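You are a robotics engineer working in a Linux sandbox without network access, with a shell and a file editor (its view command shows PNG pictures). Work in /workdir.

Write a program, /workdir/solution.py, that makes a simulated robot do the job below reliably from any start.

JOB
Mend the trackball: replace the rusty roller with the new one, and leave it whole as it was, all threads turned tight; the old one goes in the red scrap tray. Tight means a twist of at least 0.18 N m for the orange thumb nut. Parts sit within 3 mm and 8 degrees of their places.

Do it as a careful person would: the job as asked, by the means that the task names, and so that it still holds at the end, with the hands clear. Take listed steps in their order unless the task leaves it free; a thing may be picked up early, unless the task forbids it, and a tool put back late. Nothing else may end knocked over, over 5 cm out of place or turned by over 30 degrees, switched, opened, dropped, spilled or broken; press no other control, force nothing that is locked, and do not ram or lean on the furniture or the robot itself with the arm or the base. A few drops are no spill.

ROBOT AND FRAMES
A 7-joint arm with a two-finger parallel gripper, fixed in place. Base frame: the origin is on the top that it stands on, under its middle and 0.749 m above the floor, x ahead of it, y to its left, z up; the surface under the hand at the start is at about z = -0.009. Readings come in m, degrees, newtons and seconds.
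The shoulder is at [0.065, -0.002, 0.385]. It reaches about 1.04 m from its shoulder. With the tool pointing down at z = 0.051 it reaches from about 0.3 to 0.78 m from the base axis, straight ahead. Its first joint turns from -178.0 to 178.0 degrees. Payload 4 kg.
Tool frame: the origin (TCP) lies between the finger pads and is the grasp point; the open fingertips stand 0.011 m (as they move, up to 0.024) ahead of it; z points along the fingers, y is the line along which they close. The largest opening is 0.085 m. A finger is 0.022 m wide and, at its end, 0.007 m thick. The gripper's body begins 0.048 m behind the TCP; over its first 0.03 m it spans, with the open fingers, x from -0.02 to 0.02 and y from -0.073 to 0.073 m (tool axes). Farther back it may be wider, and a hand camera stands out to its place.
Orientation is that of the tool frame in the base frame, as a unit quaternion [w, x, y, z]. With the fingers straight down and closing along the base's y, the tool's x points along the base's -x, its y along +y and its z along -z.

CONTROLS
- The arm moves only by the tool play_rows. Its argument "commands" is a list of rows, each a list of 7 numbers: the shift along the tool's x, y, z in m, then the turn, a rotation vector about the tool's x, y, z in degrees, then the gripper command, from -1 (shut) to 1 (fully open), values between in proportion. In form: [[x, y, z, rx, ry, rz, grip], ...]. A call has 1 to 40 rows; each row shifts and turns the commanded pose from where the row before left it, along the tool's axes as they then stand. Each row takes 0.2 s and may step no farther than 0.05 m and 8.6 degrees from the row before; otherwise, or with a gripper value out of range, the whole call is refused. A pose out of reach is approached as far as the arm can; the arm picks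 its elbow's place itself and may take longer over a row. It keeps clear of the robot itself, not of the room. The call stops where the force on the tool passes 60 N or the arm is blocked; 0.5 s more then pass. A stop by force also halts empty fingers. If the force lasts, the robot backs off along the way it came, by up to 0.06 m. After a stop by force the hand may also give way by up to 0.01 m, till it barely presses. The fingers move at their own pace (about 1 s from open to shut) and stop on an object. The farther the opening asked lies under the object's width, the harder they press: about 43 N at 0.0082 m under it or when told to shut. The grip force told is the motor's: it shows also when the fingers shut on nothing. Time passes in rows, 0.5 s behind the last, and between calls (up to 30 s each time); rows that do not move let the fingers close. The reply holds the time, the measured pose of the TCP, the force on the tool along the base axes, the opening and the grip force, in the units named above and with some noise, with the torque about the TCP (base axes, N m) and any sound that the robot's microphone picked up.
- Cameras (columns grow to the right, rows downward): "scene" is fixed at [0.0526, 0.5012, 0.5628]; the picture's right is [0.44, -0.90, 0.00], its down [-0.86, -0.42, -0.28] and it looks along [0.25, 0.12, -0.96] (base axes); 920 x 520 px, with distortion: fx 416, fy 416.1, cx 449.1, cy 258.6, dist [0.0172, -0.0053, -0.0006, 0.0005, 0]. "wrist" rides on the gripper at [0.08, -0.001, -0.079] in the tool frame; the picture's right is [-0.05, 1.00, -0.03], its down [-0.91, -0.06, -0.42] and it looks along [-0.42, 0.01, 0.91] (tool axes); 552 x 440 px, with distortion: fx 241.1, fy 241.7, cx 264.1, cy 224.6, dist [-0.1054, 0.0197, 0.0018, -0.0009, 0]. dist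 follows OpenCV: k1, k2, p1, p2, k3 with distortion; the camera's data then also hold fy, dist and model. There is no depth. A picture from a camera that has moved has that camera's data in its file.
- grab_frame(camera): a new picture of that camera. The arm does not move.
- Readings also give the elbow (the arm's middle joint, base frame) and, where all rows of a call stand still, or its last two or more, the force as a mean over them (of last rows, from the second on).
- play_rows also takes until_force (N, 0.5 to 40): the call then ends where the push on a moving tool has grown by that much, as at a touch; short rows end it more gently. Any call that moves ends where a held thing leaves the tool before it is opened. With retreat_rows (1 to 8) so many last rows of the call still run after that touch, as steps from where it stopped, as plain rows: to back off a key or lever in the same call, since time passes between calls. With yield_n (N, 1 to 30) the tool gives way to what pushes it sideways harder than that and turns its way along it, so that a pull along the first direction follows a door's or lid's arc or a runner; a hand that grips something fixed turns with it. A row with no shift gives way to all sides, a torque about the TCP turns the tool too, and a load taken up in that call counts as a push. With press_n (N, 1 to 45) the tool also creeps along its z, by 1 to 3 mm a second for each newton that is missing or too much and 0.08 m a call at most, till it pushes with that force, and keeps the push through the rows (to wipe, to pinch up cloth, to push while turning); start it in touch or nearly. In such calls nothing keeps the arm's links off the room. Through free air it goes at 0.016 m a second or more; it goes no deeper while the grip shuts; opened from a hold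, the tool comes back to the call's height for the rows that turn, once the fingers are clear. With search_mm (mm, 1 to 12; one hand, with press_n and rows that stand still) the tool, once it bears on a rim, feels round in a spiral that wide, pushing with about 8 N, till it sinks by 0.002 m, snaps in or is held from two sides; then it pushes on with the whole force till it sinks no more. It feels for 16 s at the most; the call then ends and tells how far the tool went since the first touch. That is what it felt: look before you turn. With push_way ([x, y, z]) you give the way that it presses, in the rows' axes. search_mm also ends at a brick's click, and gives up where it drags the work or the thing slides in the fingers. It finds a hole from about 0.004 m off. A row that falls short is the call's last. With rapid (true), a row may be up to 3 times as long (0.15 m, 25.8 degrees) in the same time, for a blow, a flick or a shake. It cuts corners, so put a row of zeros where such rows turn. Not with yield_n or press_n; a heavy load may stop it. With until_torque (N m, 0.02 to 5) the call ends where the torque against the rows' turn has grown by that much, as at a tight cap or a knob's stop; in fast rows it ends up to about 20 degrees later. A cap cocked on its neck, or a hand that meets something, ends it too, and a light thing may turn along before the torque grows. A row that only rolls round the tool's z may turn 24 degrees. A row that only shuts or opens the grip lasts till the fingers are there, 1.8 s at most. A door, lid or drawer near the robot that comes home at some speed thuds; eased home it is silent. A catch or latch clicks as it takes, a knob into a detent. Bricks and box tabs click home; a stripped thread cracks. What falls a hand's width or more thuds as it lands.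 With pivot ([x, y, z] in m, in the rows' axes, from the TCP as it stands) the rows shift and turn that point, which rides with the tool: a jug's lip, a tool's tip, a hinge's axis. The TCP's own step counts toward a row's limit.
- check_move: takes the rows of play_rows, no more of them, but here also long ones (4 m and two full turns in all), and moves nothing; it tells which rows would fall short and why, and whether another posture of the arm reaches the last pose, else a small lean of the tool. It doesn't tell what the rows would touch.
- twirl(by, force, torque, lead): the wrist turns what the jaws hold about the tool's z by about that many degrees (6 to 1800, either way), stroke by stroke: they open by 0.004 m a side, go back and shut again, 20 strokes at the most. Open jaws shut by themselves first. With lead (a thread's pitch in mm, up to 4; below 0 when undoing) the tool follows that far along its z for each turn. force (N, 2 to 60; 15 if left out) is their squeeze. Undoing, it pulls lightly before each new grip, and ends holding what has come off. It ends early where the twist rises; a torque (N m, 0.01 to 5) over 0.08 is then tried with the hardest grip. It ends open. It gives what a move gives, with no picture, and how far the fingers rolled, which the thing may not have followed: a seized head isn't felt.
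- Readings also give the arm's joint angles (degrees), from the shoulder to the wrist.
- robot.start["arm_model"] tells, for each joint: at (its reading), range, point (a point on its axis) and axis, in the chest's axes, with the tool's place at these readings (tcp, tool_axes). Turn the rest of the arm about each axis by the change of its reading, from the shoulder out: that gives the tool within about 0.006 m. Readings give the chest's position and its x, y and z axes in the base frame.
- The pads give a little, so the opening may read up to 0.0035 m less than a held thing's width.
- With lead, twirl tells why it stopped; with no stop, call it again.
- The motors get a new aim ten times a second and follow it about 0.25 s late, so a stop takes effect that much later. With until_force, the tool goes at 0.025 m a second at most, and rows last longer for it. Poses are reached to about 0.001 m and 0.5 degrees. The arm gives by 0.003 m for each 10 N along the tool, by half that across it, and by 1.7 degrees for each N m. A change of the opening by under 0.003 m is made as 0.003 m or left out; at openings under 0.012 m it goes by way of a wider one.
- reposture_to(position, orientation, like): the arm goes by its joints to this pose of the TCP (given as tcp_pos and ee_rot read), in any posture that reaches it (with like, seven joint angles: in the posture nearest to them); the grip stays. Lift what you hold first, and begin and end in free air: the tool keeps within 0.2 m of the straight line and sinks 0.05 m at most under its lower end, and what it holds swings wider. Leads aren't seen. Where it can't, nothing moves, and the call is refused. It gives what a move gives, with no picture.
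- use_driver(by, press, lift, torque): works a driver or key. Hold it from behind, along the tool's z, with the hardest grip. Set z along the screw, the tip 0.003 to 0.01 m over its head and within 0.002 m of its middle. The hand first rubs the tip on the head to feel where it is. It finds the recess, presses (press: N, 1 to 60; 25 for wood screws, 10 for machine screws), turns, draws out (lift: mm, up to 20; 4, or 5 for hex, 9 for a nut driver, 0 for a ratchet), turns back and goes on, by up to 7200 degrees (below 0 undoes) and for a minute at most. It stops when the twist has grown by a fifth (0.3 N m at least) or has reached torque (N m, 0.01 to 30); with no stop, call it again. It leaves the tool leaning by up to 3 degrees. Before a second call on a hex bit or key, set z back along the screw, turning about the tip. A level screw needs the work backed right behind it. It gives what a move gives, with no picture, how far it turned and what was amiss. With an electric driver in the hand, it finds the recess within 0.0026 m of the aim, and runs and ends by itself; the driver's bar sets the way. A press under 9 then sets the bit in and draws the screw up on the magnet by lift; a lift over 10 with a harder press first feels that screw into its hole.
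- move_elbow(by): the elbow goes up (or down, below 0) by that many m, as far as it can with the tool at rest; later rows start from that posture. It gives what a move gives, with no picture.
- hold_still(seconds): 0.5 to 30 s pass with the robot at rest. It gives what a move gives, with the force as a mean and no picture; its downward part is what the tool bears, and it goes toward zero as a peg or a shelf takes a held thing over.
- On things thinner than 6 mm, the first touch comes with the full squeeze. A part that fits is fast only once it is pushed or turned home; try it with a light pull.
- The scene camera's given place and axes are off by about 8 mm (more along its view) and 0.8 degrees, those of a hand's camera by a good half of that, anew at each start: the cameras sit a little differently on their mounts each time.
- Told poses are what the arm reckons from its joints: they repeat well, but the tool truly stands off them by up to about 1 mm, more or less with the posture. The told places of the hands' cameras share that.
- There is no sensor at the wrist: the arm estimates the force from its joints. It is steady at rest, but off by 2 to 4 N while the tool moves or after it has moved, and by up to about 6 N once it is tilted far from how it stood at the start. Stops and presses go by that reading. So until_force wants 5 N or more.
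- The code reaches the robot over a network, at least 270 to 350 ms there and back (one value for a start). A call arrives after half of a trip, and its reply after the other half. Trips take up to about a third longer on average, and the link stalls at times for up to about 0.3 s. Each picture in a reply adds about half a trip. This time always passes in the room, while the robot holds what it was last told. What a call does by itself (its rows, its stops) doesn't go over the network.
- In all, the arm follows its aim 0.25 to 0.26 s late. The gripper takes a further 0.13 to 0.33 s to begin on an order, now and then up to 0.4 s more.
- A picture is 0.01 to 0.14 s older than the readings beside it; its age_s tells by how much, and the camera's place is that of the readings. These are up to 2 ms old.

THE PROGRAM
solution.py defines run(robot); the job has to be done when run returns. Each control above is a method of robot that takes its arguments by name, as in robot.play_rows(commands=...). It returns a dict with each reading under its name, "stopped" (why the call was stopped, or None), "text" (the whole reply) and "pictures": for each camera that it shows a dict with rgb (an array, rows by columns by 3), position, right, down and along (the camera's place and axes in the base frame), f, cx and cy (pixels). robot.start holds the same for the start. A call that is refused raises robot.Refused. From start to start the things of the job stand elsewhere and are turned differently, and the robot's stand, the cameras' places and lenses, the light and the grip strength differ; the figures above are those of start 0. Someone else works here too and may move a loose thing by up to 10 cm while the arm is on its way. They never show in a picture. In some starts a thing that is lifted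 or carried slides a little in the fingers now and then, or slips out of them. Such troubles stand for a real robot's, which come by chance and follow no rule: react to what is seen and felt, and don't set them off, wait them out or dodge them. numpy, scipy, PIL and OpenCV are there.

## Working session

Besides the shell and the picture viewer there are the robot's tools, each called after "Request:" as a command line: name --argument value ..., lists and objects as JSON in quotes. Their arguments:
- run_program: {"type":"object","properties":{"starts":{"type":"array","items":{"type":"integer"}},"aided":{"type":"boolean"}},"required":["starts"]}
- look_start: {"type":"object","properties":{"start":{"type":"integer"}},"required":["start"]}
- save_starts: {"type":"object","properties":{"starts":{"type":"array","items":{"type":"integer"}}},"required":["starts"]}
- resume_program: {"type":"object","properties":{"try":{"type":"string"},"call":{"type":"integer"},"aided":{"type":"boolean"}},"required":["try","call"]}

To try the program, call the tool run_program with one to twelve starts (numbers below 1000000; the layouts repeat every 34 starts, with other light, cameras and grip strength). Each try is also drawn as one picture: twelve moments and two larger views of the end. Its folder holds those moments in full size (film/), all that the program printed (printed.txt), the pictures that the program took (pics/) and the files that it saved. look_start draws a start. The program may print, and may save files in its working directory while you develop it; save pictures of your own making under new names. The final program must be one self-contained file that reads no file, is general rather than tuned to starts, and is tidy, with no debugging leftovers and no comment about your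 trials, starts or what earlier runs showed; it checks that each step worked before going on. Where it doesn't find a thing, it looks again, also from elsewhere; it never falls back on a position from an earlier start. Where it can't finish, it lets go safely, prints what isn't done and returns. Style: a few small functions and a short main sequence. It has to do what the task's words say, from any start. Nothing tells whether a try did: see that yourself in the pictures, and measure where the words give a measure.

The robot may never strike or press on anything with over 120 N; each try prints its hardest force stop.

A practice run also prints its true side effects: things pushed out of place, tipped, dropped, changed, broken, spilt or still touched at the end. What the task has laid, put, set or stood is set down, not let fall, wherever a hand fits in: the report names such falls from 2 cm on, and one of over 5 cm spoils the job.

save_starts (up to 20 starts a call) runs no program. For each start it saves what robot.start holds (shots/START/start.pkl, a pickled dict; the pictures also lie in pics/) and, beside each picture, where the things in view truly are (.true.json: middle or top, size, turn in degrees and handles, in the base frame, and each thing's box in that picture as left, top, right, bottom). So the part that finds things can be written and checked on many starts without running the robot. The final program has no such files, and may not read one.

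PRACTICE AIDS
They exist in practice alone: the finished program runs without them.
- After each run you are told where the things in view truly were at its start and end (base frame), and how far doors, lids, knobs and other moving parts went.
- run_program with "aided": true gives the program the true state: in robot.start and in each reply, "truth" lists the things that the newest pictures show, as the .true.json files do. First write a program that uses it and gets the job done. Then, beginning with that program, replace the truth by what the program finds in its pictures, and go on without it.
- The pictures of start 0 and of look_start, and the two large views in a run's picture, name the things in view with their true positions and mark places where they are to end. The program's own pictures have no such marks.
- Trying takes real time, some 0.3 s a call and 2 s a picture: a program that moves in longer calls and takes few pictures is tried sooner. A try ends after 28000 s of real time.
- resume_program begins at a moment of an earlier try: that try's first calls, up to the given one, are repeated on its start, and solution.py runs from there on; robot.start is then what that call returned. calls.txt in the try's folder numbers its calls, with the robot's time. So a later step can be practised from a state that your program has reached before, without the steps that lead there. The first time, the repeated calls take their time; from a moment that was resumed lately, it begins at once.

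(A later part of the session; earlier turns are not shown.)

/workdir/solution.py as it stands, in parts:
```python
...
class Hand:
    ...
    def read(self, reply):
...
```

```bash
cd /workdir && cat src/5_bench.py
```

```text
# ---------------------------------------------------------------- finding, taking and putting

STILL = [frame()]
EITHER_WAY = [spin(0), spin(180)]
ANY_YAW = [spin(yaw) for yaw in range(0, 360, 15)]
ANY_SIDE_UP = [frame(turn=(angle, 0, 0)) for angle in range(-30, 31, 10)]
MARGINS = (0, 3, 7)


@dataclass(eq=False)
class Thing:
    name: str
    shape: list
    period: int                 # the turn after which it looks the same
    rests: list = None          # the ways it can lie
    width: float = 0            # between the fingers
    grips: list = None          # poses of the fingertips, in its own frame
    top: tuple = None           # where to feel how high it stands
    loosen: callable = None     # what frees it from its seat
    glimpses: list = ()         # (what shows of it on any ground, how much that is doubted)
    slack: float = 13           # how much wider the fingers open to pass over it
    risk: float = 0             # how much these grips are shunned
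    pose: np.ndarray = None     # where it was last seen or put
    seat: np.ndarray = None     # its place, in the frame of the trackball's base
    spot: np.ndarray = None     # where it waits on the table
    seated: bool = False
    astray: bool = False        # it has fallen, or wasn't where it was expected
    askew: bool = False         # it may lie awkwardly, and so sit awkwardly in the fingers

    @property
    def opening(self):
        return self.width + self.slack

    @property
    def kind(self):
        return self.name.split()[-1]

    @property
    def looks(self):
        return self.glimpses or [(self.shape, 0)]

    @property
    def toppled(self):
        return self.pose[2, 2] < 0.8

    def hull(self, pose, margin=1.0):
        corners = corners_of(self.shape)
        return apply(pose, (corners - corners.mean(0)) * margin + corners.mean(0))

    def tools(self, pose):
        return [at_fingertips(pose @ grip, self.width) for grip in self.grips]

    def tips(self, tool):
        return apply(tool, box([0], (-self.opening / 2, self.opening / 2), [fingertip(self.width)]))

    def guesses(self, pose):
        return all_yaws(pose, self.period if abs(pose[2, 2]) > 0.9 else 360)


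def grips_at(point, depth, turns):
    """Grips that close along y on a point of a part, for each of its like turns."""
    pitches = -62, -52, -42, *range(-24, 25, 4), 42, 52, 62
    return [turn @ upright(point, yaw) @ frame(turn=(0, pitch, 0)) @ frame((0, 0, depth))
            for turn in turns for yaw in (0, 180) for pitch in pitches]


def at_fingertips(grip, width):
    return grip @ frame((0, 0, -fingertip(width)))


class Bench:
    """What is known of the things on the table, and the ways to find and move them."""

    def __init__(self, hand):
        self.hand = hand
        self.table, self.scale = -5.0, 1.0
        self.base = Thing("trackball", CLOSED, 180)
        self.scrap_tray = Thing("scrap tray", SCRAP_TRAY, 90)
        self.spares_tray = Thing("spares tray", SPARES_TRAY, 180)
        self.leaflet = []
        self.snags = []     # where the fingertips were to go in grips that failed
        self.parts = []
        self.held = self.grasp = self.chart = None

    def sized(self, pose):
        return shifted(pose, pose[:3, 3] * (self.scale - 1))

    def below(self, pose, height=0):
        return frame((*pose[:2, 3], self.table + height))

    def add_part(self, model, seat=None):
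        part = replace(model, shape=scaled(model.shape, self.scale), width=model.width * self.scale,
                       glimpses=[(scaled(bit, self.scale), doubt) for bit, doubt in model.glimpses],
                       rests=[self.sized(rest) for rest in model.rests],
                       grips=[self.sized(grip) for grip in model.grips])
        if seat is not None:
            part.seat, part.seated = self.sized(seat), True
            part.pose = self.base.pose @ part.seat
        self.parts.append(part)
        return part

    def note(self, thing, pose):
        for part in self.parts:
            if part.seated and thing is self.base:
                part.pose = pose @ part.seat
                if apart(pose, thing.pose) > 20:
                    part.spot = None
        thing.pose, thing.astray = pose, False

    # Finding

    def all(self, *kinds):
        return [part for part in self.parts if part.kind in kinds]

    def twins(self, thing):
        """The parts that could be taken for a thing."""
        alike = self.all("nut", "ball") if "rusty" in thing.name else self.all(thing.kind)
        return [part for part in alike if part is not thing]

    def look_for(self, thing):
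        """A picture in which a thing's twins, and what the hand holds, are hidden."""
        hidden = [twin.hull(twin.pose, 1.2) for twin in self.twins(thing)]
        if self.held:
            hidden.append(self.held.hull(self.hand.pose @ self.grasp))
        return self.hand.look().hide(hidden)

    def wide_views(self, thing, near):
        """Pictures from high up, first over near and then from either side of it."""
        reach = np.clip(apart(near, frame(SHOULDER)), 400, 560)
        for turn, roll in ((0, 90), (0, -90), (0, 0), (25, 90), (-25, -90)):
            place = frame(SHOULDER, (0, 0, azimuth(near) + turn)) @ frame((reach, 0, 0))
            self.hand.travel(over(place, roll, (-40, 0, 0)), SURVEY_HEIGHT)
            yield self.look_for(thing)

    def seek(self, thing, shape, views):
        """Find a large thing and its size roughly, anywhere in reach."""
        anywhere, best = thing.guesses(self.below(frame(SHOULDER))), 0
        for view in chain(views, self.wide_views(thing, self.hand.pose)):
            contrast, guess = search(view, shape, anywhere, 900)[0]
            if contrast > 0.3 and view.shows(apply(guess, corners_of(shape))).mean() > 0.7:
                for sized in (scaled(shape, size) for size in np.arange(0.88, 1.11, 0.025)):
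                    pose = fit([view], sized, guess)
                    if view.support(sized, pose) > best:
                        thing.shape, thing.pose, best = sized, pose, view.support(sized, pose)
                DBG('seek', thing, view, thing.pose, round(float(contrast), 2), round(best, 2), round(corners_of(thing.shape)[:, 0].max() * 2))
            if best > 0.7:
                break
        if best < 0.45:
            raise Trouble(f"the {thing.name} is nowhere to be seen")

    def accept(self, thing, pose, support):
        """Note a thing's measured pose if the pictures bear it out."""
        sure = support > (0.5 if thing in self.parts else 0.4)
        if sure and all(apart(pose, twin.pose) > 12 for twin in self.twins(thing)):
            self.note(thing, pose)
            return True
        return False

    def spot(self, thing, view, radius=130):
        """Measure a thing in a picture, at or near its last place. True if it is there."""
        guesses = thing.guesses(thing.pose)
        found = [locate(view, thing.shape, guesses, within) for within in (55, radius)]
        pose, support = max(found, key=lambda candidate: candidate[1])
        DBG('spot', thing, view, pose, round(float(support), 2))
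        return self.accept(thing, pose, support)

    def candidates(self, part, shape, view, place, radius):
        """(pose, support) for each face and height that a part may lie on."""
        for rest, height in product(part.rests, (0, 14, 28, 46, 62)):
            guess = self.below(place, height) @ spin(bearing(part.pose[:, 0])) @ rest
            yield locate(view, shape, part.guesses(guess), radius, max(5 // len(part.rests), 2))

    def inspect(self, part, place):
        """See from two sides whether a part lies near a place, and how."""
        keep_off = min(self.chart.before_leaflet(place[:3, 3]) - 45, 0) * self.chart.uphill
        views = []
        for roll in (75, -75):
            self.hand.travel(over(shifted(place, keep_off), roll, (-15, 0, 0)))
            views.append(self.look_for(part))
        for shape, doubt in part.looks:
            candidates = chain(*[self.candidates(part, shape, view, place, 70) for view in views])
            found = []
            for (guess, _), tilt in product(candidates, (0, 20)):
                roll = 0 if part.kind == "roller" else tilt
                axes = frame(guess[:3, 3], bearing(guess[:, 0]) * UP)
                pose = fit(views, shape, guess, (4, 4, 8, roll, tilt, 8), axes=axes)
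                support = np.mean([view.support(shape, pose) for view in views]) - doubt
                found.append((support - 0.1 * (tilt > 0) - 0.1 * (pose[2, 2] > 0.8), support, pose))
            _, support, pose = max(found, key=lambda candidate: candidate[0])
            DBG('inspect', part, views[1], pose, round(support, 2), 'up', pose[2, :3].round(2))
            if self.accept(part, pose, support):
                if len(shape) < len(part.shape):
                    self.find_wheel(part, shape, views)
                part.askew = True
                return True
        return False

    def find_wheel(self, roller, barrel, views):
        """Turn a roller about its barrel to where its axle and its pale or black wheel show."""
        shape = barrel + scaled(WHEEL_END, self.scale)
        level = frame(roller.pose[:3, 3], bearing(roller.pose[:, 0]) * UP)
        guesses = [level @ spin(yaw) @ frame(turn=(0, -pitch, 0))
                   for yaw in (0, 20, 160, 180, 200, 340) for pitch in (7, 25, 40, 55, -25, -50)]
        poses = [fit(views, shape, guess, (2, 2, 4, 5, 5, 5), (4, 2)) for guess in guesses]
        roller.pose = max(poses, key=lambda pose: sum(v.support(shape, pose, 1) for v in views))
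        DBG('wheel', roller, views[1], roller.pose, 'pitch', round(np.degrees(np.arcsin(roller.pose[2, 0]))))

    def hunt(self, part):
        """Find a part that has gone astray: pick likely places from high up and inspect them."""
        ruled_out = []
        for view in self.wide_views(part, part.pose):
            for radius in (150, 400):
                view.keep(self.chart.workplace).hide(ruled_out)
                found = [(self.chart.allows(pose) * support - doubt, pose)
                         for shape, doubt in part.looks
                         for pose, support in self.candidates(part, shape, view, part.pose, radius)]
                support, pose = max(found, key=lambda candidate: candidate[0])
                DBG('hunt', part, view, pose, round(float(support), 2))
                if support > 0.35:
                    if self.inspect(part, pose):
                        return
                    ruled_out.append(part.hull(pose))
        raise Trouble(f"the {part.name} is nowhere to be seen")

    def find(self, thing, vantage):
        """Measure a thing from over the tool pose that vantage() gives for where it is."""
        views = self.wide_views(thing, thing.pose)
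        for _ in range(6):
            if thing.astray and thing in self.parts:
                return self.hunt(thing)
            if thing.astray and not any(self.spot(thing, view, 300) for view in views):
                break
            before = thing.pose
            self.hand.travel(vantage())
            view = self.look_for(thing)
            thing.astray = not self.spot(thing, view)
            if not thing.astray and apart(thing.pose, before) < 15:
                return view
        raise Trouble(f"the {thing.name} is nowhere to be seen")

    # Planning

    def plan_spots(self, parts, views):
        """Choose places on the table for these parts to wait at."""
        footprint = apply(self.base.pose, corners_of(BASE) * self.scale * [1, 1, 0])
        chart = self.chart = Chart(views, footprint)
        if len(chart.leaflet):      # it slopes up and away from the work
            self.leaflet = [("grey", chart.leaflet + 70 * UP + depth * (chart.uphill + 2.1 * UP))
                            for depth in range(0, 101, 25)]
        for part in parts:
            taken = [other.hull(other.spot) for other in self.parts if other.spot is not None]
            part.spot = chart.spot_for(part.shape, taken + [footprint])

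    def skyline(self, centre, without):
        """Maps of how high things stand round centre, one for each of the margins."""
        holders = HOLDERS if without.askew and not without.seated else []
        solids = STAND + self.leaflet
        solids += posed(scaled(BASE + POSTS + holders, self.scale), self.base.pose)
        for tray in self.scrap_tray, self.spares_tray:
            solids += posed(rim_of(tray.shape), tray.pose)
        for part in self.parts:
            if part.pose is not without.pose:
                solids += posed(part.shape, part.pose)
        heights = np.full((801, 801), self.table - 3, np.float32)
        for _, corners in upward(solids):
            paint(heights, (corners - centre)[:, :2] + 400, corners[:, 2].max())
        discs = [cv2.getStructuringElement(cv2.MORPH_ELLIPSE, (2 * m + 1,) * 2) for m in MARGINS]
        return [cv2.dilate(heights, disc) for disc in discs]

    def bothers(self, part, tools):
        """How far tool poses at a part are from being upright, roomy and easy on the arm."""
        centre, snags = tools[0][:3, 3], np.reshape(self.snags, (-1, 1, 3))
        maps, points = self.skyline(centre, part), hand_points(part.opening)

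        def bother(tool):
            if not in_reach(tool) or lean_of(tool) > 75:
                return np.inf
            where = apply(tool, points)
            column, row = np.clip((where - centre)[:, :2] + 400.5, 0, 800).astype(int).T
            gaps = off_plate(where)
            hits = [(heights[row, column] > where[:, 2]).sum() + 100 * (gaps < margin + 5).sum()
                    for heights, margin in zip(maps, MARGINS)]
            cramp = np.dot(np.power(hits, 0.2), (60, 20, 4)) + min(hits[0], 100) / 2
            swing = 6 * max(swing_of(tool) - 22, 0)
            tried = 35 * ramp(norm(snags - part.tips(tool), axis=2), 7, 2).sum()
            return cramp + swing + tried + part.risk + lean_of(tool) + (roll_of(tool) / 90) ** 2

        return np.array([bother(tool) for tool in tools])

    def handiest(self, part, tools):
        bothers = self.bothers(part, tools)
        if np.isinf(bothers.min()):
            raise Trouble(f"the {part.name} is out of reach")
        DBG('handiest', part.name, round(bothers.min()), 'lean', round(lean_of(tools[bothers.argmin()])), 'roll', round(roll_of(tools[bothers.argmin()])))
        return tools[bothers.argmin()]

    def grip_for(self, part):
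        tools = part.tools(part.pose)
        if part.seated or not part.askew:
            tools = [tool for tool in tools if lean_of(tool) < 40]
        return self.handiest(part, tools)

    def tool_for(self, goals):
        """The handiest tool pose that puts the held part at one of the goals."""
        return self.handiest(self.held, [goal @ inv(self.grasp) for goal in goals])

    # Handling

    def reach_for(self, part):
        """Bring the open hand over a part, wherever it now is."""
        self.hand.rise()
        self.hand.set_fingers(max(part.opening, 60))
        self.find(self.base if part.seated else part,
                  lambda: over(part.pose) if part.toppled else self.grip_for(part))
        if part.astray:     # it may lie beside its seat
            self.inspect(part, part.pose)

    def take(self, part, tool):
        """Close the fingers on a part."""
        hand = self.hand
        hand.opening = part.opening
        hand.travel(backed_out(tool))
        top = apply(inv(tool), part.hull(part.pose))[:, 2].min()
        part.astray = True
        self.snags.extend(part.tips(tool))
        hand.settle(tool @ frame((0, 0, top - fingertip(part.width) - 6)), 0.7)
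        hand.feel(tool, 12, 3)
        if hand.pose[2, 3] - tool[2, 3] > 5:
            raise Trouble(f"something is in the way at the {part.name}")
        hand.set_fingers(0)
        for nudge in (2, -4):
            if 2 < hand.width - part.width < 7:     # the fingers have caught its holder
                hand.set_fingers(part.opening)
                hand.follow([hand.pose @ frame((nudge, 0, 0))])
                hand.set_fingers(0)
        if abs(hand.width - part.width) > 2.5 or hand.width < part.width / 3:
            hand.set_fingers(part.opening)
            raise Trouble(f"the fingers missed the {part.name}")
        self.held, self.snags, part.astray = part, [], False
        self.grasp = frame((inv(hand.pose) @ tool)[:3, 3] * [1, 0, 1]) @ inv(tool) @ part.pose

    def check_grasp(self):
        """See whether the part is still in the fingers, and whether it has slid there."""
        hand, part = self.hand, self.held
        if hand.width < part.width - 4:
            raise Trouble(f"the {part.name} slipped in the fingers")
        view, shape = hand.look(), posed(part.shape, self.grasp)
        play = (2, 0.5, 2, 2, 3, 1) if np.ptp(corners_of(part.shape)) > 100 else (0, 0, 1, 0, 0, 0)
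        poses = [fit([view], shape, raised(hand.pose, by), play, (5, 2), hand.pose)
                 for by in range(-9, 7, 3)]
        pose = max(poses, key=lambda pose: view.support(shape, pose))
        DBG('grasp', part, view, pose @ self.grasp, (inv(hand.pose) @ pose)[:3, 3].round(1), turn_of(inv(hand.pose) @ pose).round(1), round(view.support(shape, hand.pose), 2), round(view.support(shape, pose), 2), hand.pose @ self.grasp)
        if view.support(shape, pose) > view.support(shape, hand.pose) + 0.25:
            self.grasp = inv(hand.pose) @ pose @ self.grasp

    def lower(self, tool, depth, force=7, within=0.7):
        """Feel down the last depth to a tool pose. Gives by how much the tool stopped short."""
        self.hand.settle(raised(tool, depth), within)
        if not self.hand.feel(raised(tool, -12), force):
            raise Trouble(f"the {self.held.name} met nothing to rest on")
        DBG('lower', self.held.name, (self.hand.pose - tool)[:3, 3].round(1))
        return self.hand.pose[2, 3] - tool[2, 3]

    def release(self):
        hand, part, self.held = self.hand, self.held, None
        part.pose = hand.pose @ self.grasp
        hand.set_fingers(max(hand.width + 13, part.opening))
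        hand.go(line(hand.pose, hand.pose @ frame((0, 0, -25)), 15))

    def set_down(self, goals):
        part, goal = self.held, self.tool_for(goals) @ self.grasp
        self.hand.travel(goal @ inv(self.grasp))
        self.check_grasp()
        if self.lower(goal @ inv(self.grasp), 32, within=2) > 9:
            part.spot = None
            raise Trouble(f"something lies where the {part.name} was to be set down")
        self.hand.spring(-1.5)
        self.release()
        part.pose, part.askew = goal, False

    def spot_of(self, part):
        """Where a part can wait. The ball waits in the cover's hole, where it can't roll away."""
        if part.kind == "ball":
            cover, = self.all("cover")
            self.find(cover, lambda: over(cover.pose, 0, (-70, 0, 0)))
            return cover.pose
        if part.spot is None:
            self.plan_spots([part], islice(self.wide_views(part, self.base.pose), 2))
        return part.spot

    def park(self):
        part = self.held
        spot = self.spot_of(part)
        turns = EITHER_WAY if part.kind == "cover" else ANY_YAW
        self.set_down([spot @ turn @ part.rests[0] for turn in turns])
```

```bash
cd /workdir && head -c 29000 src/6_job.py
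```

```text
# ---------------------------------------------------------------- the steps of the job

STROKE = 120        # a stroke on a nut turns the wrist this far to either side
THREAD = 5.5        # how far a nut runs down its stud
PUSH = 14           # the arm is sprung down by this much, so that the trackball doesn't turn along
TIGHT = 0.22        # N m
RIPPLE = 0.18       # N m: how far a single reading of the twist may be off

# Risk, width, slack and grips: as usual, snugly on the barrel, on the wheel's faces, on its rim.
ROLLER_HOLDS = [
    (0, 15.8, 13, grips_at((0, 0, 0), 7, ANY_SIDE_UP)),
    *[(5 + abs(x), 15.8, 5, grips_at((x, 0, 0), 6, ANY_SIDE_UP)) for x in (-18, -12, -6, 0, 5, 9)],
    *[(14 + abs(x) + depth, 2.5, 9, grips_at((x, -27, 0), depth, [spin(90)]))
      for x in range(-12, 13, 6) for depth in (-4, 1)],
    (20, 25.4, 9, grips_at((26.3, 0, 0), 7, ANY_SIDE_UP)),
]


def survey(bench):
    """Measure the trackball, the table's height and the hand's camera. Gives the high pictures."""
    hand, base = bench.hand, bench.base
    side = np.copysign(90, hand.roll)

    def look(roll, offset, height=None):
        hand.opening = WIDE
        hand.travel(over(base.pose, roll, offset), height)
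        return hand.look()

    bench.seek(base, CLOSED, [hand.overview()])
    views = [look(side, (-40, 0, 0), SURVEY_HEIGHT)]
    bench.seek(base, CLOSED, views)
    views += [look(side, (-40, 60, 0)), look(side, (-10, -60, 0)),
              look(0, (-40, 0, 0)), look(-side, (0, 0, 0))]
    lid, height = posed(COVER, frame((0, 0, -4))), NUT_SEATS[0][2, 3]
    pose, scale, error = calibrate(views, lid, raised(base.pose, height), 1, np.eye(4))

    bare_spot = apply(pose, (48 * scale, 38 * scale, 0))
    touch = at_fingertips(upright(bare_spot, bearing(hand.pose[:, 0])), 0)
    hand.set_fingers(0)
    hand.travel(touch)
    hand.go(line(hand.pose, raised(touch, 18)))
    if not hand.feel(raised(touch, -18), 8, 1.5):
        raise Trouble("the cover was not felt")
    pose[2, 3] = hand.pose[2, 3] - fingertip(0)
    hand.rise()
    views.append(look(-side, (-40, 0, 0), SURVEY_HEIGHT))

    pose, scale, error = calibrate(views, lid, pose, scale, error)
    DBG('survey', pose[:3, 3].round(1), round(scale, 3), error[:3, 3].round(1), turn_of(error).round(2), [round(view.support(scaled(lid, scale), pose), 2) for view in views])
    if min(view.support(scaled(lid, scale), pose) for view in views) < 0.4:
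        raise Trouble("the pictures of the trackball don't agree")
    base.pose, base.shape = raised(pose, -height * scale), scaled(CLOSED[:-1], scale)
    bench.table, bench.scale = base.pose[2, 3], scale
    hand.camera_error, hand.cruise = error, bench.table + 150
    return views[0], views[-1]


def unscrew(bench, nut):
    hand = bench.hand
    hand.regrip(-STROKE, nut.opening)
    hand.spring(-PUSH)
    hand.follow(hand.rolling(60 - STROKE, 6))
    hand.follow(hand.rolling(STROKE))
    hand.spring(PUSH)
    for stroke in range(1, 20):
        hand.regrip(-STROKE, nut.opening)
        hand.follow(hand.rolling(STROKE))
        if stroke >= 8:
            start = hand.pose
            if hand.tug(3.2) and not hand.feel(raised(start, 16), 10, 3):
                bench.grasp = frame((0, 0, -THREAD)) @ bench.grasp
                return
            hand.spring(-3.2)
    raise Trouble("a thumb nut does not come off")


def unplug(bench, sensor):
    hand = bench.hand
    for pull in (10, 15, 20):
        if hand.tug(pull):
            return
        hand.go(line(hand.pose, raised(hand.pose, -pull), 3))
    raise Trouble(f"the {sensor.name} does not come out")


def across(part, axis):
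    """The part with grips from all round that close along one of its axes."""
    low, high = corners_of(part.shape).min(0), corners_of(part.shape).max(0)
    points = np.array([(high[2] - 6) * UP, high[2] / 2 * UP])[:1 + (axis == 1)]
    points[:, axis] = (low + high)[axis] / 2
    turn = turn_between((0, 1, 0), np.eye(3)[axis])
    grips = [frame(point, turn) @ frame(turn=(0, pitch, 0)) @ frame((0, 0, 3)) @ way
             for point in points for pitch in range(0, 360, 10) for way in EITHER_WAY]
    return replace(part, width=(high - low)[axis], slack=8, grips=grips)


def holds(bench, part):
    """Copies of a part with other grips, for when it lies awkwardly."""
    if part.kind != "roller":
        return [across(part, axis) for axis in range(3)]
    return [replace(part, risk=risk, width=width * bench.scale, slack=slack,
                    grips=[bench.sized(grip) for grip in grips])
            for risk, width, slack, grips in ROLLER_HOLDS]


def set_right(bench, part):
    """Take a part that lies awkwardly and set it down properly, or so that this can come next."""
    part.seated, part.astray = False, True
    spot, ways = bench.spot_of(part), holds(bench, part)
    poses = [spot @ yaw @ rest for rest in part.rests for yaw in ANY_YAW[::2]] + [part.pose]
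    bothers = np.hstack([bench.bothers(way, sum(map(way.tools, poses), [])).reshape(len(poses), -1)
                         for way in ways])
    proper = np.array([pose[2, 2] > 0.8 for pose in poses])
    later = np.where(proper, 0, 50 + (bothers + bothers[proper].min(0)).min(1))
    total = 1.2 * bothers[-1] + bothers[:-1] + later[:-1, None]
    goal, grip = np.unravel_index(total.argmin(), total.shape)
    way, tool = [(way, tool) for way in ways for tool in way.tools(part.pose)][grip]
    DBG('set_right', way.risk, total.min().round(), later[goal].round(), poses[goal][2, :3].round(1))
    bench.take(way, bench.handiest(way, [tool]))
    bench.set_down([poses[goal]])
    part.pose, part.astray, part.askew = way.pose, False, way.toppled


def lift_out(bench, part):
    """Get a part into the fingers, from its seat or from wherever it lies."""
    hand = bench.hand
    bench.reach_for(part)
    for _ in range(4):
        if part.toppled or part.kind == "roller" and part.askew:
            set_right(bench, part)
            bench.reach_for(part)
    off_seat = norm((bench.base.pose @ part.seat - part.pose)[:3, 3])
    part.seated = off_seat < 4 and not part.toppled
    tool = bench.grip_for(part)
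    if part.seated and part.kind == "nut":
        tool = raised(tool, THREAD)     # the fingers have to pass over the cover's ring
    bench.take(part, tool)
    if part.seated and part.loosen:
        part.loosen(bench, part)
    part.seated, unladen = False, hand.force[2]
    hand.go(line(hand.pose, raised(hand.pose, 15), 4))
    if hand.force[2] < unladen - 7.5:
        hand.go(line(hand.pose, raised(hand.pose, -15), 4))
        bench.release()
        part.astray = True
        raise Trouble(f"something heavy came up with the {part.name}")


def take_off(bench, part):
    lift_out(bench, part)
    bench.park()


def look_inside(bench):
    """Tell the open base's front from its back."""
    base, before = bench.base, bench.base.pose
    base.shape, base.period = scaled(BASE, bench.scale), 360
    bench.find(base, lambda: over(base.pose, 0, (-40, 0, 0)))
    if base.pose[:3, 0] @ before[:3, 0] < 0:
        for part in bench.parts:
            part.seat = spin(180) @ part.seat


def rusty_seat(bench):
    """Which of the two seats holds the rusty roller."""
    base = bench.base
    barrels = [apply(seat, box(range(-10, 11), range(-4, 5), [6])) for seat in ROLLER_SEATS]
    for roll in (0, 90, -90):
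        view = bench.find(base, lambda: over(base.pose, roll, (-40, 0, 0)))
        rgb, _ = view.sample(view.project(apply(base.pose, np.multiply(barrels, bench.scale))))
        rust = tone(rgb, "rust").mean(1)
        DBG('rust', rust.round(2))
        if abs(rust[0] - rust[1]) > 0.2:
            return rust.argmax()
    raise Trouble("neither roller looks rusty")


def scrap(bench, roller):
    tray = bench.scrap_tray

    def goals():
        places = [frame((x, y, 4 + 12.7 * bench.scale)) for x, y in product((-20, 0, 20), repeat=2)]
        return [tray.pose @ place @ yaw @ side
                for place, yaw, side in product(places, ANY_YAW[::2], ANY_SIDE_UP)]

    lift_out(bench, roller)
    bench.find(tray, lambda: bench.tool_for(goals()))
    bench.set_down(goals())
    bench.find(tray, lambda: bench.hand.pose)
    if apart(roller.pose, tray.pose) > 45:
        raise Trouble("the rusty roller missed the scrap tray")


def bring(bench, part, turns=STILL):
    """Bring a part over its seat. Gives the tool pose that seats it, and a picture of the seat."""
    def tool():
        return bench.tool_for([bench.base.pose @ part.seat @ turn for turn in turns])

    went_in_badly = part.seated
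    lift_out(bench, part)
    if went_in_badly or part.askew:     # begin afresh from the table
        bench.park()
        lift_out(bench, part)
    overhang = bench.grasp[1, 3]
    view = bench.find(bench.base, lambda: tool() @ frame((-0.5 * abs(overhang), 1.5 * overhang, 0)))
    bench.hand.travel(tool())
    bench.check_grasp()
    return tool(), view


def check_seat(bench, part, forces=()):
    """Feel with shut fingers that a part is down in its seat; with forces, press till it snaps."""
    hand = bench.hand
    part.pose, part.seated = bench.base.pose @ part.seat, True
    top = part.pose @ bench.sized(upright(part.top, 0))
    home = bench.handiest(part, [at_fingertips(top @ turn, 0) for turn in ANY_YAW[::6]])
    hand.rise()
    hand.set_fingers(0)
    hand.travel(home)
    hand.settle(raised(home, 16), 1.5)
    hand.feel(raised(home, -6), 8)
    DBG('touch', part.name, (hand.pose - home)[:3, 3].round(1))
    for force in forces:
        if "snap" not in hand.heard:
            hand.stand(8, press_n=force, yield_n=2)
            DBG('press', force, (hand.pose - home)[:3, 3].round(1))
    if forces and "snap" not in hand.heard:
        hand.spring(-2.5)
    if abs(hand.pose[2, 3] - home[2, 3]) > 1.8:
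        raise Trouble(f"the {part.name} is not down in its seat")
    hand.rise()


def put_in(bench, part, depth, turns=STILL):
    tool, _ = bring(bench, part, turns)
    nudges = (0, 0), (1.6, 0), (-1.6, 0), (0, 1.4), (0, -1.4), (3.2, 0), (-3.2, 0)
    for nudge in nudges:
        nudged = shifted(tool, (tool @ bench.grasp)[:3, :2] @ nudge)
        if bench.lower(nudged, depth, within=0.5) < 2.7:
            bench.release()
            return check_seat(bench, part)
    raise Trouble(f"the {part.name} does not go into its place")


def enter(bench, tool, force, rim):
    """Lower the held part onto its peg or into its socket, and feel round if it stops rim high."""
    hand = bench.hand
    if bench.lower(tool, 16, force, 0.3) > rim:
        hand.stand(5, press_n=force, search_mm=3)
        DBG('searched', (hand.pose - tool)[:3, 3].round(1))
        if hand.pose[2, 3] - tool[2, 3] > rim:
            raise Trouble(f"the {bench.held.name} does not go into its place")


def plug_in(bench, sensor):
    tool, _ = bring(bench, sensor)
    bench.hand.heard = ""
    enter(bench, tool, 9, 4.5)
    bench.release()
    check_seat(bench, sensor, (20, 35, 45))


def tighten(hand, nut, height, run_on):
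    """Turn a nut on, slowly at the end, and let go. Gives the twist that it withstood."""
    hand.spring(height - hand.pose[2, 3])
    hand.go(hand.rolling(STROKE))
    idle, twists = hand.twist, []
    hand.set_fingers(0)
    hand.spring(-PUSH)
    spare = 0.28 - max(hand.twist - idle, 0)
    if run_on and spare > 0.1 and hand.follow(hand.rolling(20 - STROKE, 12), until_torque=spare):
        hand.spring(-PUSH)
    while len(twists) < 6 and np.sum(np.subtract(twists, idle) > 0.45) < 2:
        hand.follow(hand.rolling(hand.roll - 4))
        twists.append(hand.twist)
    DBG('push', hand.force, round(hand.pose[2, 3] - height, 1), round(hand.roll), idle, round(spare, 2))
    hand.spring(PUSH)
    hand.set_fingers(nut.opening)
    twists = np.subtract(twists, hand.twist)
    DBG('nip', round(max(twists[-4:].mean(), np.sort(twists)[-2] - RIPPLE), 2), np.round(twists, 2), hand.twist)
    return max(twists[-4:].mean(), np.sort(twists)[-2] - RIPPLE)


def screw_on(bench, nut):
    hand = bench.hand
    tool, view = bring(bench, nut, [spin(90), spin(-90)])
    seat = bench.base.pose @ nut.seat
    stud = fit([view], scaled(STUD_END, bench.scale), seat, (1, 1, 0, 0, 0, 0), (3, 2))
    DBG('stud', Thing('stud', scaled(STUD_END, bench.scale), 0), view, stud, (stud - seat)[:2, 3].round(1))
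    enter(bench, shifted(tool, (stud - seat)[:3, 3] + THREAD * UP), 12, 3)
    nut.seated, nut.pose = True, seat
    hand.follow(hand.rolling(-STROKE, 12))
    hand.set_fingers(nut.opening)
    bench.held = None
    height = bench.grip_for(nut)[2, 3] + THREAD
    was_tight = False
    for _ in range(30):
        tight = tighten(hand, nut, height, run_on=not was_tight) > TIGHT
        if tight and was_tight:
            bench.find(bench.base, lambda: over(bench.base.pose))
            return check_seat(bench, nut)
        was_tight = tight
    raise Trouble("a thumb nut does not get tight")


def free_hand(bench):
    """Get the hand empty and clear of the work."""
    hand, part = bench.hand, bench.held
    if part and (part.seated or hand.width < min(3, part.width / 2)):
        if not part.seated:
            part.pose, part.astray = hand.pose @ bench.grasp, True
        bench.held = None
        hand.set_fingers(part.opening)
    hand.rise()
    if bench.held:
        bench.park()
        hand.rise()


def let_go(bench):
    """Set down what the hand holds, right below it if nothing better works, and get clear."""
    hand = bench.hand
    with suppress(Trouble):
        free_hand(bench)
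    with suppress(Trouble):
        if bench.held:
            hand.feel(hand.above(hand.pose, bench.table + 10))
            bench.release()
        hand.rise()


def attempt(step, bench, *arguments):
    """Do a step, starting it afresh if it goes wrong."""
    for count in range(1, 10):
        try:
            DBG('STEP', step.__name__, *[a.name for a in arguments if isinstance(a, Thing)])
            free_hand(bench)
            return step(bench, *arguments)
        except Trouble as trouble:
            print(f"{step.__name__}, try {count}: {trouble}")
            DBG('TROUBLE', trouble)
    raise Trouble(f"{step.__name__} keeps failing")


# ---------------------------------------------------------------- the job

THUMB_NUT = Thing("thumb nut", NUT, 0, NUT_RESTS, 24.6,
                  grips_at((0, 0, 7.7), 4.7, ANY_YAW[:12]), (0, 0, 15.4), unscrew)
THE_COVER = Thing("cover", COVER, 180, STILL, 8,
                  grips_at((0, 54.2, 12), 5, EITHER_WAY), (48, 38, 4))
THE_BALL = Thing("ball", BALL, 0, BALL_RESTS, 57.2,
                 grips_at((0, 0, 0), 8, ANY_YAW[:12]), (0, 0, 28.6))
A_SENSOR = Thing("sensor", SENSOR, 360, SENSOR_RESTS, 18,
                 grips_at((0, 0, 26), 7, STILL), (0, 0, 33.1), unplug)
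A_ROLLER = Thing("new roller", GLEAM + ROLLER, 360, ROLLER_RESTS, 15.8,
                 grips_at((0, 0, 0), 7, ANY_SIDE_UP), (0, 0, 7.9),
                 glimpses=[(GLEAM + ROLLER, 0), (GLEAM, 0.25)])
THE_RUSTY = replace(A_ROLLER, name="rusty roller", shape=RUST + ROLLER, glimpses=[(RUST, 0.2)])


def open_up(bench):
    views = attempt(survey, bench)
    attempt(Bench.seek, bench, bench.scrap_tray, SCRAP_TRAY, views)
    attempt(Bench.seek, bench, bench.spares_tray, SPARES_TRAY, views)
    nuts = [bench.add_part(THUMB_NUT, seat) for seat in NUT_SEATS]
    cover = bench.add_part(THE_COVER, COVER_SEAT)
    bench.plan_spots([cover] + nuts, views)
    for part in nuts + [cover]:
        attempt(take_off, bench, part)
    attempt(look_inside, bench)
    for seat in SENSOR_SEATS:
        bench.add_part(A_SENSOR, seat)
    attempt(take_off, bench, bench.add_part(THE_BALL, BALL_SEAT))


def swap_roller(bench):
    worn = attempt(rusty_seat, bench)
    sensor = bench.all("sensor")[worn]
    rusty = bench.add_part(THE_RUSTY, ROLLER_SEATS[worn])
    for seat in ROLLER_SEATS[1 - worn], IDLER_SEAT:
        bench.add_part(A_ROLLER, seat)
    new = bench.add_part(A_ROLLER)
    new.seat, new.pose = rusty.seat, raised(bench.spares_tray.pose, 20 * bench.scale)
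    attempt(Bench.reach_for, bench, new)    # once seen, it can't be mistaken for the old one
    attempt(Bench.spot_of, bench, sensor)
    attempt(take_off, bench, sensor)
    attempt(scrap, bench, rusty)
    attempt(put_in, bench, new, 18, ANY_SIDE_UP)
    attempt(plug_in, bench, sensor)


def close_up(bench):
    attempt(put_in, bench, *bench.all("ball"), 14, ANY_YAW)
    attempt(put_in, bench, *bench.all("cover"), 26)
    bench.base.shape, bench.base.period = scaled(CLOSED[:-1], bench.scale), 180
    for nut in bench.all("nut"):
        attempt(screw_on, bench, nut)


def run(robot):
    bench = Bench(Hand(robot))
    to_do = {"open the trackball": open_up,
             "swap the roller": swap_roller,
             "close the trackball": close_up}
    try:
        for name, stage in list(to_do.items()):
            stage(bench)
            del to_do[name]
    except Trouble as trouble:
        let_go(bench)
        print(f"Stopped, as {trouble}. Not done: {', '.join(to_do)}.")
```

```bash
cd /workdir && tail -c +29001 src/6_job.py
```

```text
(no output)
```

```bash
cd /workdir && cp solution.py dev/final_049.py && grep -c DBG solution.py; python3 - <<'E'
import ast,re
src=open('/workdir/solution.py').read()
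t=ast.parse(src)
names=set()
for n in ast.walk(t):
    if isinstance(n,(ast.FunctionDef,ast.ClassDef)): names.add(n.name)
for n in t.body:
    if isinstance(n,ast.Assign):
        for x in n.targets:
            if isinstance(x,ast.Name): names.add(x.id)
    if isinstance(n,(ast.Import,ast.ImportFrom)):
        for a in n.names: names.add(a.asname or a.name)
for n in sorted(names):
    if len(re.findall(r'\b'+n+r'\b',src))<2: print('unused',n)
E
```

```text
0
```

Request:
run_program --starts '[3078,3079,3080,3081,3082,3083,3084,3085,3086,3087,3088,3089]'

```text
start 3078: the program ran to its end; ended at 1333 s after 573 calls; force stops 0; side effects: none; picture: runs/049_start3078/film.png
truly, at the start (base frame, m): trackball base middle [0.28, 0.518, 0.029], turned -102.0 degrees; new roller middle [0.472, 0.703, 0.012], turned -135.0 degrees; red ball middle [0.28, 0.518, 0.045], turned -102.0 degrees; trackball cover middle [0.28, 0.518, 0.059], turned -102.0 degrees; orange thumb nut middle [0.292, 0.574, 0.06], turned -102.0 degrees; orange thumb nut middle [0.267, 0.463, 0.06], turned -102.0 degrees; scrap top [0.084, 0.297, -0.004], turned -116.0 degrees; trackball leaflet middle [0.472, 0.286, 0.125], turned -132.0 degrees
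truly, at the end (base frame, m): trackball base middle [0.277, 0.52, 0.029], turned -105.0 degrees; red ball middle [0.277, 0.52, 0.045], turned -99.0 degrees; trackball cover middle [0.277, 0.52, 0.059], turned -104.0 degrees; orange thumb nut middle [0.291, 0.575, 0.06], turned -36.0 degrees; orange thumb nut middle [0.263, 0.465, 0.06], turned 154.0 degrees; rusty roller middle [0.056, 0.288, 0.006], turned -86.0 degrees; scrap top [0.084, 0.297, -0.004], turned -116.0 degrees; spares tray middle [0.502, 0.678, 0.003], turned -135.0 degrees; trackball leaflet middle [0.472, 0.286, 0.125], turned -132.0 degrees; red scrap tray middle [0.084, 0.297, 0.007], turned -116.0 degrees

start 3079: the program ran to its end; ended at 1355 s after 604 calls; force stops 0; side effects: none; picture: runs/049_start3079/film.png
truly, at the start (base frame, m): trackball base middle [0.141, -0.426, 0.033], turned 69.0 degrees; new roller middle [0.208, -0.755, 0.015], turned 130.0 degrees; red ball middle [0.141, -0.426, 0.05], turned 69.0 degrees; trackball cover middle [0.141, -0.426, 0.065], turned 69.0 degrees; orange thumb nut middle [0.12, -0.483, 0.066], turned 69.0 degrees; orange thumb nut middle [0.162, -0.37, 0.066], turned 69.0 degrees; scrap top [0.082, -0.242, -0.002], turned 116.0 degrees
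truly, at the end (base frame, m): trackball base middle [0.14, -0.423, 0.033], turned 68.0 degrees; new roller middle [0.17, -0.431, 0.027], turned 68.0 degrees; idler roller middle [0.128, -0.394, 0.027], turned 23.0 degrees; red ball middle [0.14, -0.422, 0.05], turned 67.0 degrees; trackball cover middle [0.14, -0.422, 0.065], turned 68.0 degrees; orange thumb nut middle [0.117, -0.478, 0.066], turned -140.0 degrees; orange thumb nut middle [0.162, -0.367, 0.066], turned -163.0 degrees; rusty roller middle [0.073, -0.265, 0.009], turned 86.0 degrees; scrap top [0.082, -0.242, -0.002], turned 116.0 degrees; red scrap tray middle [0.082, -0.242, 0.009], turned 116.0 degrees; trackball leaflet middle [-0.159, -0.547, 0.127], turned 100.0 degrees; spares tray middle [0.179, -0.784, 0.006], turned 130.0 degrees

start 3080: the program ran to its end; ended at 1381 s after 586 calls; force stops 0; side effects: none; picture: runs/049_start3080/film.png
truly, at the start (base frame, m): trackball base middle [0.033, 0.495, 0.033], turned 156.0 degrees; new roller middle [0.202, 0.207, 0.016], turned 85.0 degrees; red ball middle [0.033, 0.495, 0.049], turned 156.0 degrees; trackball cover middle [0.033, 0.495, 0.063], turned 156.0 degrees; orange thumb nut middle [0.086, 0.472, 0.065], turned 156.0 degrees; orange thumb nut middle [-0.02, 0.518, 0.065], turned 156.0 degrees; scrap top [0.069, 0.779, 0.0], turned 76.0 degrees; spares tray middle [0.162, 0.207, 0.007], turned 85.0 degrees
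truly, at the end (base frame, m): trackball base middle [0.033, 0.494, 0.033], turned 157.0 degrees; new roller middle [0.04, 0.523, 0.028], turned 157.0 degrees; red ball middle [0.033, 0.494, 0.049], turned 157.0 degrees; trackball cover middle [0.032, 0.495, 0.063], turned 157.0 degrees; orange thumb nut middle [0.086, 0.472, 0.065], turned 5.0 degrees; orange thumb nut middle [-0.02, 0.517, 0.065], turned 150.0 degrees; rusty roller middle [0.086, 0.762, 0.01], turned 18.0 degrees; scrap top [0.07, 0.777, 0.0], turned 76.0 degrees; trackball leaflet middle [-0.188, 0.428, 0.128], turned 101.0 degrees; spares tray middle [0.162, 0.207, 0.007], turned 85.0 degrees; red scrap tray middle [0.07, 0.777, 0.01], turned 76.0 degrees

start 3081: the program ran to its end; ended at 1806 s after 818 calls; force stops 0; side effects: none; picture: runs/049_start3081/film.png
truly, at the start (base frame, m): trackball base middle [0.34, 0.289, 0.028], turned 64.0 degrees; new roller middle [0.222, 0.085, 0.011], turned 23.0 degrees; red ball middle [0.34, 0.289, 0.044], turned 64.0 degrees; trackball cover middle [0.34, 0.289, 0.058], turned 64.0 degrees; orange thumb nut middle [0.315, 0.238, 0.059], turned 64.0 degrees; orange thumb nut middle [0.365, 0.34, 0.059], turned 64.0 degrees; scrap top [0.673, 0.427, -0.004], turned 22.0 degrees; trackball leaflet middle [0.261, 0.537, 0.124], turned 32.0 degrees; spares tray middle [0.203, 0.119, 0.002], turned 23.0 degrees
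truly, at the end (base frame, m): trackball base middle [0.342, 0.283, 0.028], turned 68.0 degrees; red ball middle [0.342, 0.283, 0.044], turned 66.0 degrees; trackball cover middle [0.342, 0.284, 0.058], turned 67.0 degrees; orange thumb nut middle [0.32, 0.231, 0.059], turned -69.0 degrees; orange thumb nut middle [0.363, 0.335, 0.059], turned -32.0 degrees; rusty roller middle [0.664, 0.422, 0.005], turned 49.0 degrees; scrap top [0.673, 0.427, -0.004], turned 22.0 degrees; trackball leaflet middle [0.261, 0.537, 0.124], turned 32.0 degrees; spares tray middle [0.203, 0.118, 0.002], turned 23.0 degrees; red scrap tray middle [0.673, 0.427, 0.006], turned 22.0 degrees
screw_on, try 1: the fingers missed the thumb nut
screw_on, try 2: the thumb nut is not down in its seat
screw_on, try 3: the fingers missed the thumb nut

start 3082: the program ran to its end; ended at 1407 s after 618 calls; force stops 0; side effects: none; picture: runs/049_start3082/film.png
truly, at the start (base frame, m): trackball base middle [0.414, 0.252, 0.035], turned 68.0 degrees; new roller middle [0.221, 0.092, 0.016], turned 42.0 degrees; red ball middle [0.414, 0.252, 0.053], turned 68.0 degrees; trackball cover middle [0.414, 0.252, 0.068], turned 68.0 degrees; orange thumb nut middle [0.391, 0.194, 0.07], turned 68.0 degrees; orange thumb nut middle [0.437, 0.311, 0.07], turned 68.0 degrees; scrap top [0.585, 0.495, -0.001], turned 26.0 degrees; trackball leaflet middle [0.174, 0.533, 0.128], turned 42.0 degrees; spares tray middle [0.189, 0.121, 0.007], turned 42.0 degrees
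truly, at the end (base frame, m): trackball base middle [0.411, 0.245, 0.035], turned 68.0 degrees; red ball middle [0.411, 0.245, 0.053], turned 69.0 degrees; trackball cover middle [0.411, 0.245, 0.068], turned 67.0 degrees; orange thumb nut middle [0.387, 0.187, 0.07], turned -65.0 degrees; orange thumb nut middle [0.434, 0.303, 0.07], turned -98.0 degrees; rusty roller middle [0.562, 0.51, 0.01], turned 55.0 degrees; scrap top [0.585, 0.495, -0.001], turned 26.0 degrees; red scrap tray middle [0.585, 0.495, 0.01], turned 26.0 degrees; spares tray middle [0.189, 0.121, 0.007], turned 42.0 degrees; trackball leaflet middle [0.174, 0.533, 0.128], turned 42.0 degrees

start 3083: the program ran to its end; ended at 1443 s after 643 calls; force stops 0; side effects: none; picture: runs/049_start3083/film.png
truly, at the start (base frame, m): trackball base middle [0.426, 0.352, 0.031], turned -84.0 degrees; new roller middle [0.586, 0.565, 0.012], turned -149.0 degrees; red ball middle [0.426, 0.352, 0.048], turned -84.0 degrees; trackball cover middle [0.426, 0.352, 0.063], turned -84.0 degrees; orange thumb nut middle [0.42, 0.414, 0.065], turned -84.0 degrees; orange thumb nut middle [0.432, 0.29, 0.065], turned -84.0 degrees; scrap top [0.109, 0.25, -0.006], turned -137.0 degrees; trackball leaflet middle [0.531, 0.148, 0.123], turned -147.0 degrees; red lead plug middle [0.354, -0.017, -0.004], turned -142.0 degrees
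truly, at the end (base frame, m): trackball base middle [0.425, 0.35, 0.031], turned -84.0 degrees; new roller middle [0.394, 0.344, 0.025], turned -84.0 degrees; steel roller middle [0.426, 0.382, 0.025], turned 6.0 degrees; idler roller middle [0.449, 0.33, 0.025], turned -129.0 degrees; red ball middle [0.425, 0.35, 0.048], turned -90.0 degrees; trackball cover middle [0.425, 0.351, 0.063], turned -85.0 degrees; orange thumb nut middle [0.419, 0.413, 0.065], turned 17.0 degrees; orange thumb nut middle [0.431, 0.288, 0.065], turned -152.0 degrees; rusty roller middle [0.108, 0.276, 0.005], turned -74.0 degrees; scrap top [0.109, 0.25, -0.006], turned -137.0 degrees; trackball leaflet middle [0.531, 0.148, 0.123], turned -147.0 degrees; spares tray middle [0.613, 0.531, 0.002], turned -149.0 degrees; red lead plug middle [0.354, -0.017, -0.004], turned -142.0 degrees; red scrap tray middle [0.109, 0.25, 0.004], turned -137.0 degrees; red lead plug middle [0.368, -0.061, -0.003], turned 153.0 degrees; orange lead plug middle [0.318, -0.062, -0.004], turned -147.0 degrees
plug_in, try 1: the sensor does not go into its place

start 3084: the program ran to its end; ended at 1493 s after 648 calls; force stops 0; side effects: none; picture: runs/049_start3084/film.png
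truly, at the start (base frame, m): trackball base middle [0.262, 0.486, 0.031], turned 84.0 degrees; new roller middle [0.2, 0.192, 0.013], turned 86.0 degrees; red ball middle [0.262, 0.486, 0.047], turned 84.0 degrees; trackball cover middle [0.262, 0.486, 0.061], turned 84.0 degrees; orange thumb nut middle [0.256, 0.428, 0.063], turned 84.0 degrees; orange thumb nut middle [0.268, 0.544, 0.063], turned 84.0 degrees; scrap top [0.247, 0.704, -0.003], turned 79.0 degrees; trackball leaflet middle [-0.076, 0.512, 0.126], turned 78.0 degrees; spares tray middle [0.16, 0.191, 0.004], turned 86.0 degrees; red scrap tray middle [0.247, 0.704, 0.006], turned 79.0 degrees
truly, at the end (base frame, m): trackball base middle [0.265, 0.487, 0.031], turned 84.0 degrees; red ball middle [0.265, 0.487, 0.047], turned 85.0 degrees; trackball cover middle [0.266, 0.487, 0.061], turned 84.0 degrees; orange thumb nut middle [0.26, 0.43, 0.063], turned -35.0 degrees; orange thumb nut middle [0.271, 0.545, 0.063], turned 150.0 degrees; rusty roller middle [0.222, 0.695, 0.007], turned 79.0 degrees; scrap top [0.247, 0.704, -0.003], turned 79.0 degrees; red scrap tray middle [0.247, 0.704, 0.006], turned 79.0 degrees; trackball leaflet middle [-0.076, 0.512, 0.126], turned 78.0 degrees; spares tray middle [0.159, 0.191, 0.004], turned 86.0 degrees

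start 3085: the program ran to its end; ended at 1401 s after 592 calls; force stops 0; side effects: none; picture: runs/049_start3085/film.png
truly, at the start (base frame, m): trackball base middle [0.294, 0.417, 0.033], turned 82.0 degrees; new roller middle [0.278, 0.139, 0.015], turned 61.0 degrees; red ball middle [0.294, 0.417, 0.048], turned 82.0 degrees; trackball cover middle [0.294, 0.417, 0.062], turned 82.0 degrees; orange thumb nut middle [0.287, 0.361, 0.064], turned 82.0 degrees; orange thumb nut middle [0.302, 0.473, 0.064], turned 82.0 degrees; scrap top [0.282, 0.732, 0.0], turned 107.0 degrees; trackball leaflet middle [-0.047, 0.459, 0.129], turned 85.0 degrees; red scrap tray middle [0.282, 0.732, 0.01], turned 107.0 degrees; spares tray middle [0.242, 0.155, 0.007], turned 61.0 degrees
truly, at the end (base frame, m): trackball base middle [0.29, 0.419, 0.033], turned 80.0 degrees; red ball middle [0.29, 0.419, 0.048], turned 82.0 degrees; trackball cover middle [0.29, 0.42, 0.062], turned 79.0 degrees; orange thumb nut middle [0.3, 0.475, 0.064], turned 59.0 degrees; rusty roller middle [0.268, 0.73, 0.01], turned 22.0 degrees; scrap top [0.285, 0.729, 0.0], turned 107.0 degrees; red scrap tray middle [0.285, 0.729, 0.01], turned 107.0 degrees; trackball leaflet middle [-0.047, 0.459, 0.129], turned 85.0 degrees; spares tray middle [0.242, 0.155, 0.007], turned 61.0 degrees

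start 3086: the program ran to its end; ended at 1291 s after 571 calls; force stops 0; side effects: none; picture: runs/049_start3086/film.png
truly, at the start (base frame, m): trackball base middle [0.205, -0.508, 0.031], turned 134.0 degrees; new roller middle [0.191, -0.81, 0.014], turned 97.0 degrees; red ball middle [0.205, -0.508, 0.048], turned 134.0 degrees; trackball cover middle [0.205, -0.508, 0.062], turned 134.0 degrees; orange thumb nut middle [0.246, -0.551, 0.064], turned 134.0 degrees; orange thumb nut middle [0.165, -0.466, 0.064], turned 134.0 degrees; scrap top [0.199, -0.24, -0.002], turned 84.0 degrees; trackball leaflet middle [-0.134, -0.529, 0.126], turned 90.0 degrees; red scrap tray middle [0.199, -0.24, 0.008], turned 84.0 degrees; spares tray middle [0.152, -0.819, 0.005], turned 97.0 degrees
truly, at the end (base frame, m): trackball base middle [0.215, -0.505, 0.031], turned 129.0 degrees; red ball middle [0.215, -0.505, 0.048], turned 132.0 degrees; trackball cover middle [0.216, -0.505, 0.062], turned 129.0 degrees; orange thumb nut middle [0.252, -0.551, 0.064], turned 23.0 degrees; rusty roller middle [0.177, -0.253, 0.008], turned 114.0 degrees; scrap top [0.199, -0.24, -0.002], turned 84.0 degrees; spares tray middle [0.153, -0.819, 0.005], turned 98.0 degrees; red scrap tray middle [0.199, -0.24, 0.008], turned 84.0 degrees; trackball leaflet middle [-0.134, -0.529, 0.126], turned 90.0 degrees

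start 3087: the program ran to its end; ended at 1572 s after 692 calls; force stops 0; side effects: none; picture: runs/049_start3087/film.png
truly, at the start (base frame, m): trackball base middle [0.396, 0.461, 0.03], turned -137.0 degrees; new roller middle [0.491, 0.675, 0.014], turned -145.0 degrees; red ball middle [0.396, 0.461, 0.046], turned -137.0 degrees; trackball cover middle [0.396, 0.461, 0.059], turned -137.0 degrees; orange thumb nut middle [0.436, 0.498, 0.06], turned -137.0 degrees; orange thumb nut middle [0.356, 0.423, 0.06], turned -137.0 degrees; scrap top [0.103, 0.356, -0.001], turned -148.0 degrees; red scrap tray middle [0.103, 0.356, 0.008], turned -148.0 degrees
truly, at the end (base frame, m): trackball base middle [0.396, 0.463, 0.03], turned -138.0 degrees; red ball middle [0.396, 0.463, 0.045], turned -138.0 degrees; trackball cover middle [0.396, 0.464, 0.059], turned -138.0 degrees; orange thumb nut middle [0.436, 0.5, 0.06], turned 71.0 degrees; orange thumb nut middle [0.355, 0.427, 0.06], turned 60.0 degrees; rusty roller middle [0.087, 0.34, 0.008], turned -88.0 degrees; scrap top [0.103, 0.356, -0.001], turned -148.0 degrees; spares tray middle [0.514, 0.647, 0.005], turned -145.0 degrees; trackball leaflet middle [0.485, 0.239, 0.128], turned -145.0 degrees; red scrap tray middle [0.103, 0.356, 0.008], turned -148.0 degrees
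screw_on, try 1: a move ended early (stopped in row 4: the held thing left the tool; the commanded pose is now the measured one)

start 3088: the program ran to its end; ended at 1470 s after 605 calls; force stops 0; side effects: none; picture: runs/049_start3088/film.png
truly, at the start (base frame, m): trackball base middle [0.565, 0.252, 0.04], turned -156.0 degrees; new roller middle [0.807, 0.319, 0.021], turned 171.0 degrees; red ball middle [0.565, 0.252, 0.057], turned -156.0 degrees; trackball cover middle [0.565, 0.252, 0.073], turned -156.0 degrees; orange thumb nut middle [0.623, 0.278, 0.074], turned -156.0 degrees; orange thumb nut middle [0.508, 0.226, 0.074], turned -156.0 degrees; scrap top [0.184, 0.199, 0.003], turned -141.0 degrees; red scrap tray middle [0.184, 0.199, 0.013], turned -141.0 degrees
truly, at the end (base frame, m): trackball base middle [0.566, 0.252, 0.04], turned -155.0 degrees; red ball middle [0.566, 0.252, 0.057], turned -155.0 degrees; trackball cover middle [0.566, 0.252, 0.073], turned -155.0 degrees; orange thumb nut middle [0.623, 0.279, 0.074], turned -8.0 degrees; orange thumb nut middle [0.509, 0.226, 0.074], turned -179.0 degrees; rusty roller middle [0.18, 0.227, 0.014], turned -172.0 degrees; scrap top [0.184, 0.199, 0.003], turned -141.0 degrees; spares tray middle [0.805, 0.276, 0.011], turned 171.0 degrees; trackball leaflet middle [0.533, -0.098, 0.132], turned -173.0 degrees
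plug_in, try 1: the fingers missed the sensor

start 3089: the program ran to its end; ended at 1324 s after 571 calls; force stops 0; side effects: none; picture: runs/049_start3089/film.png
truly, at the start (base frame, m): trackball base middle [0.446, 0.268, 0.03], turned -97.0 degrees; new roller middle [0.804, 0.375, 0.011], turned 154.0 degrees; red ball middle [0.446, 0.268, 0.047], turned -97.0 degrees; trackball cover middle [0.446, 0.268, 0.062], turned -97.0 degrees; orange thumb nut middle [0.454, 0.328, 0.063], turned -97.0 degrees; orange thumb nut middle [0.438, 0.207, 0.063], turned -97.0 degrees; scrap top [0.189, 0.265, -0.006], turned -178.0 degrees; trackball leaflet middle [0.539, 0.003, 0.123], turned -171.0 degrees; red lead plug middle [0.321, -0.092, -0.004], turned -171.0 degrees; red lead plug middle [0.282, -0.099, -0.004], turned -171.0 degrees; orange lead plug middle [0.26, -0.102, -0.004], turned -171.0 degrees; red patch lead middle [0.324, -0.236, -0.008]; orange lead plug middle [0.22, -0.108, -0.004], turned -171.0 degrees; orange patch lead middle [0.261, -0.234, -0.008]; yellow lead plug middle [0.198, -0.11, -0.004], turned -171.0 degrees
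truly, at the end (base frame, m): trackball base middle [0.446, 0.268, 0.03], turned -98.0 degrees; red ball middle [0.446, 0.268, 0.047], turned -111.0 degrees; trackball cover middle [0.445, 0.269, 0.062], turned -99.0 degrees; orange thumb nut middle [0.454, 0.329, 0.063], turned -46.0 degrees; rusty roller middle [0.209, 0.284, 0.004], turned -118.0 degrees; scrap top [0.189, 0.265, -0.006], turned -178.0 degrees; red scrap tray middle [0.189, 0.265, 0.003], turned -178.0 degrees; trackball leaflet middle [0.539, 0.003, 0.123], turned -171.0 degrees; spares tray middle [0.789, 0.335, 0.002], turned 154.0 degrees
```

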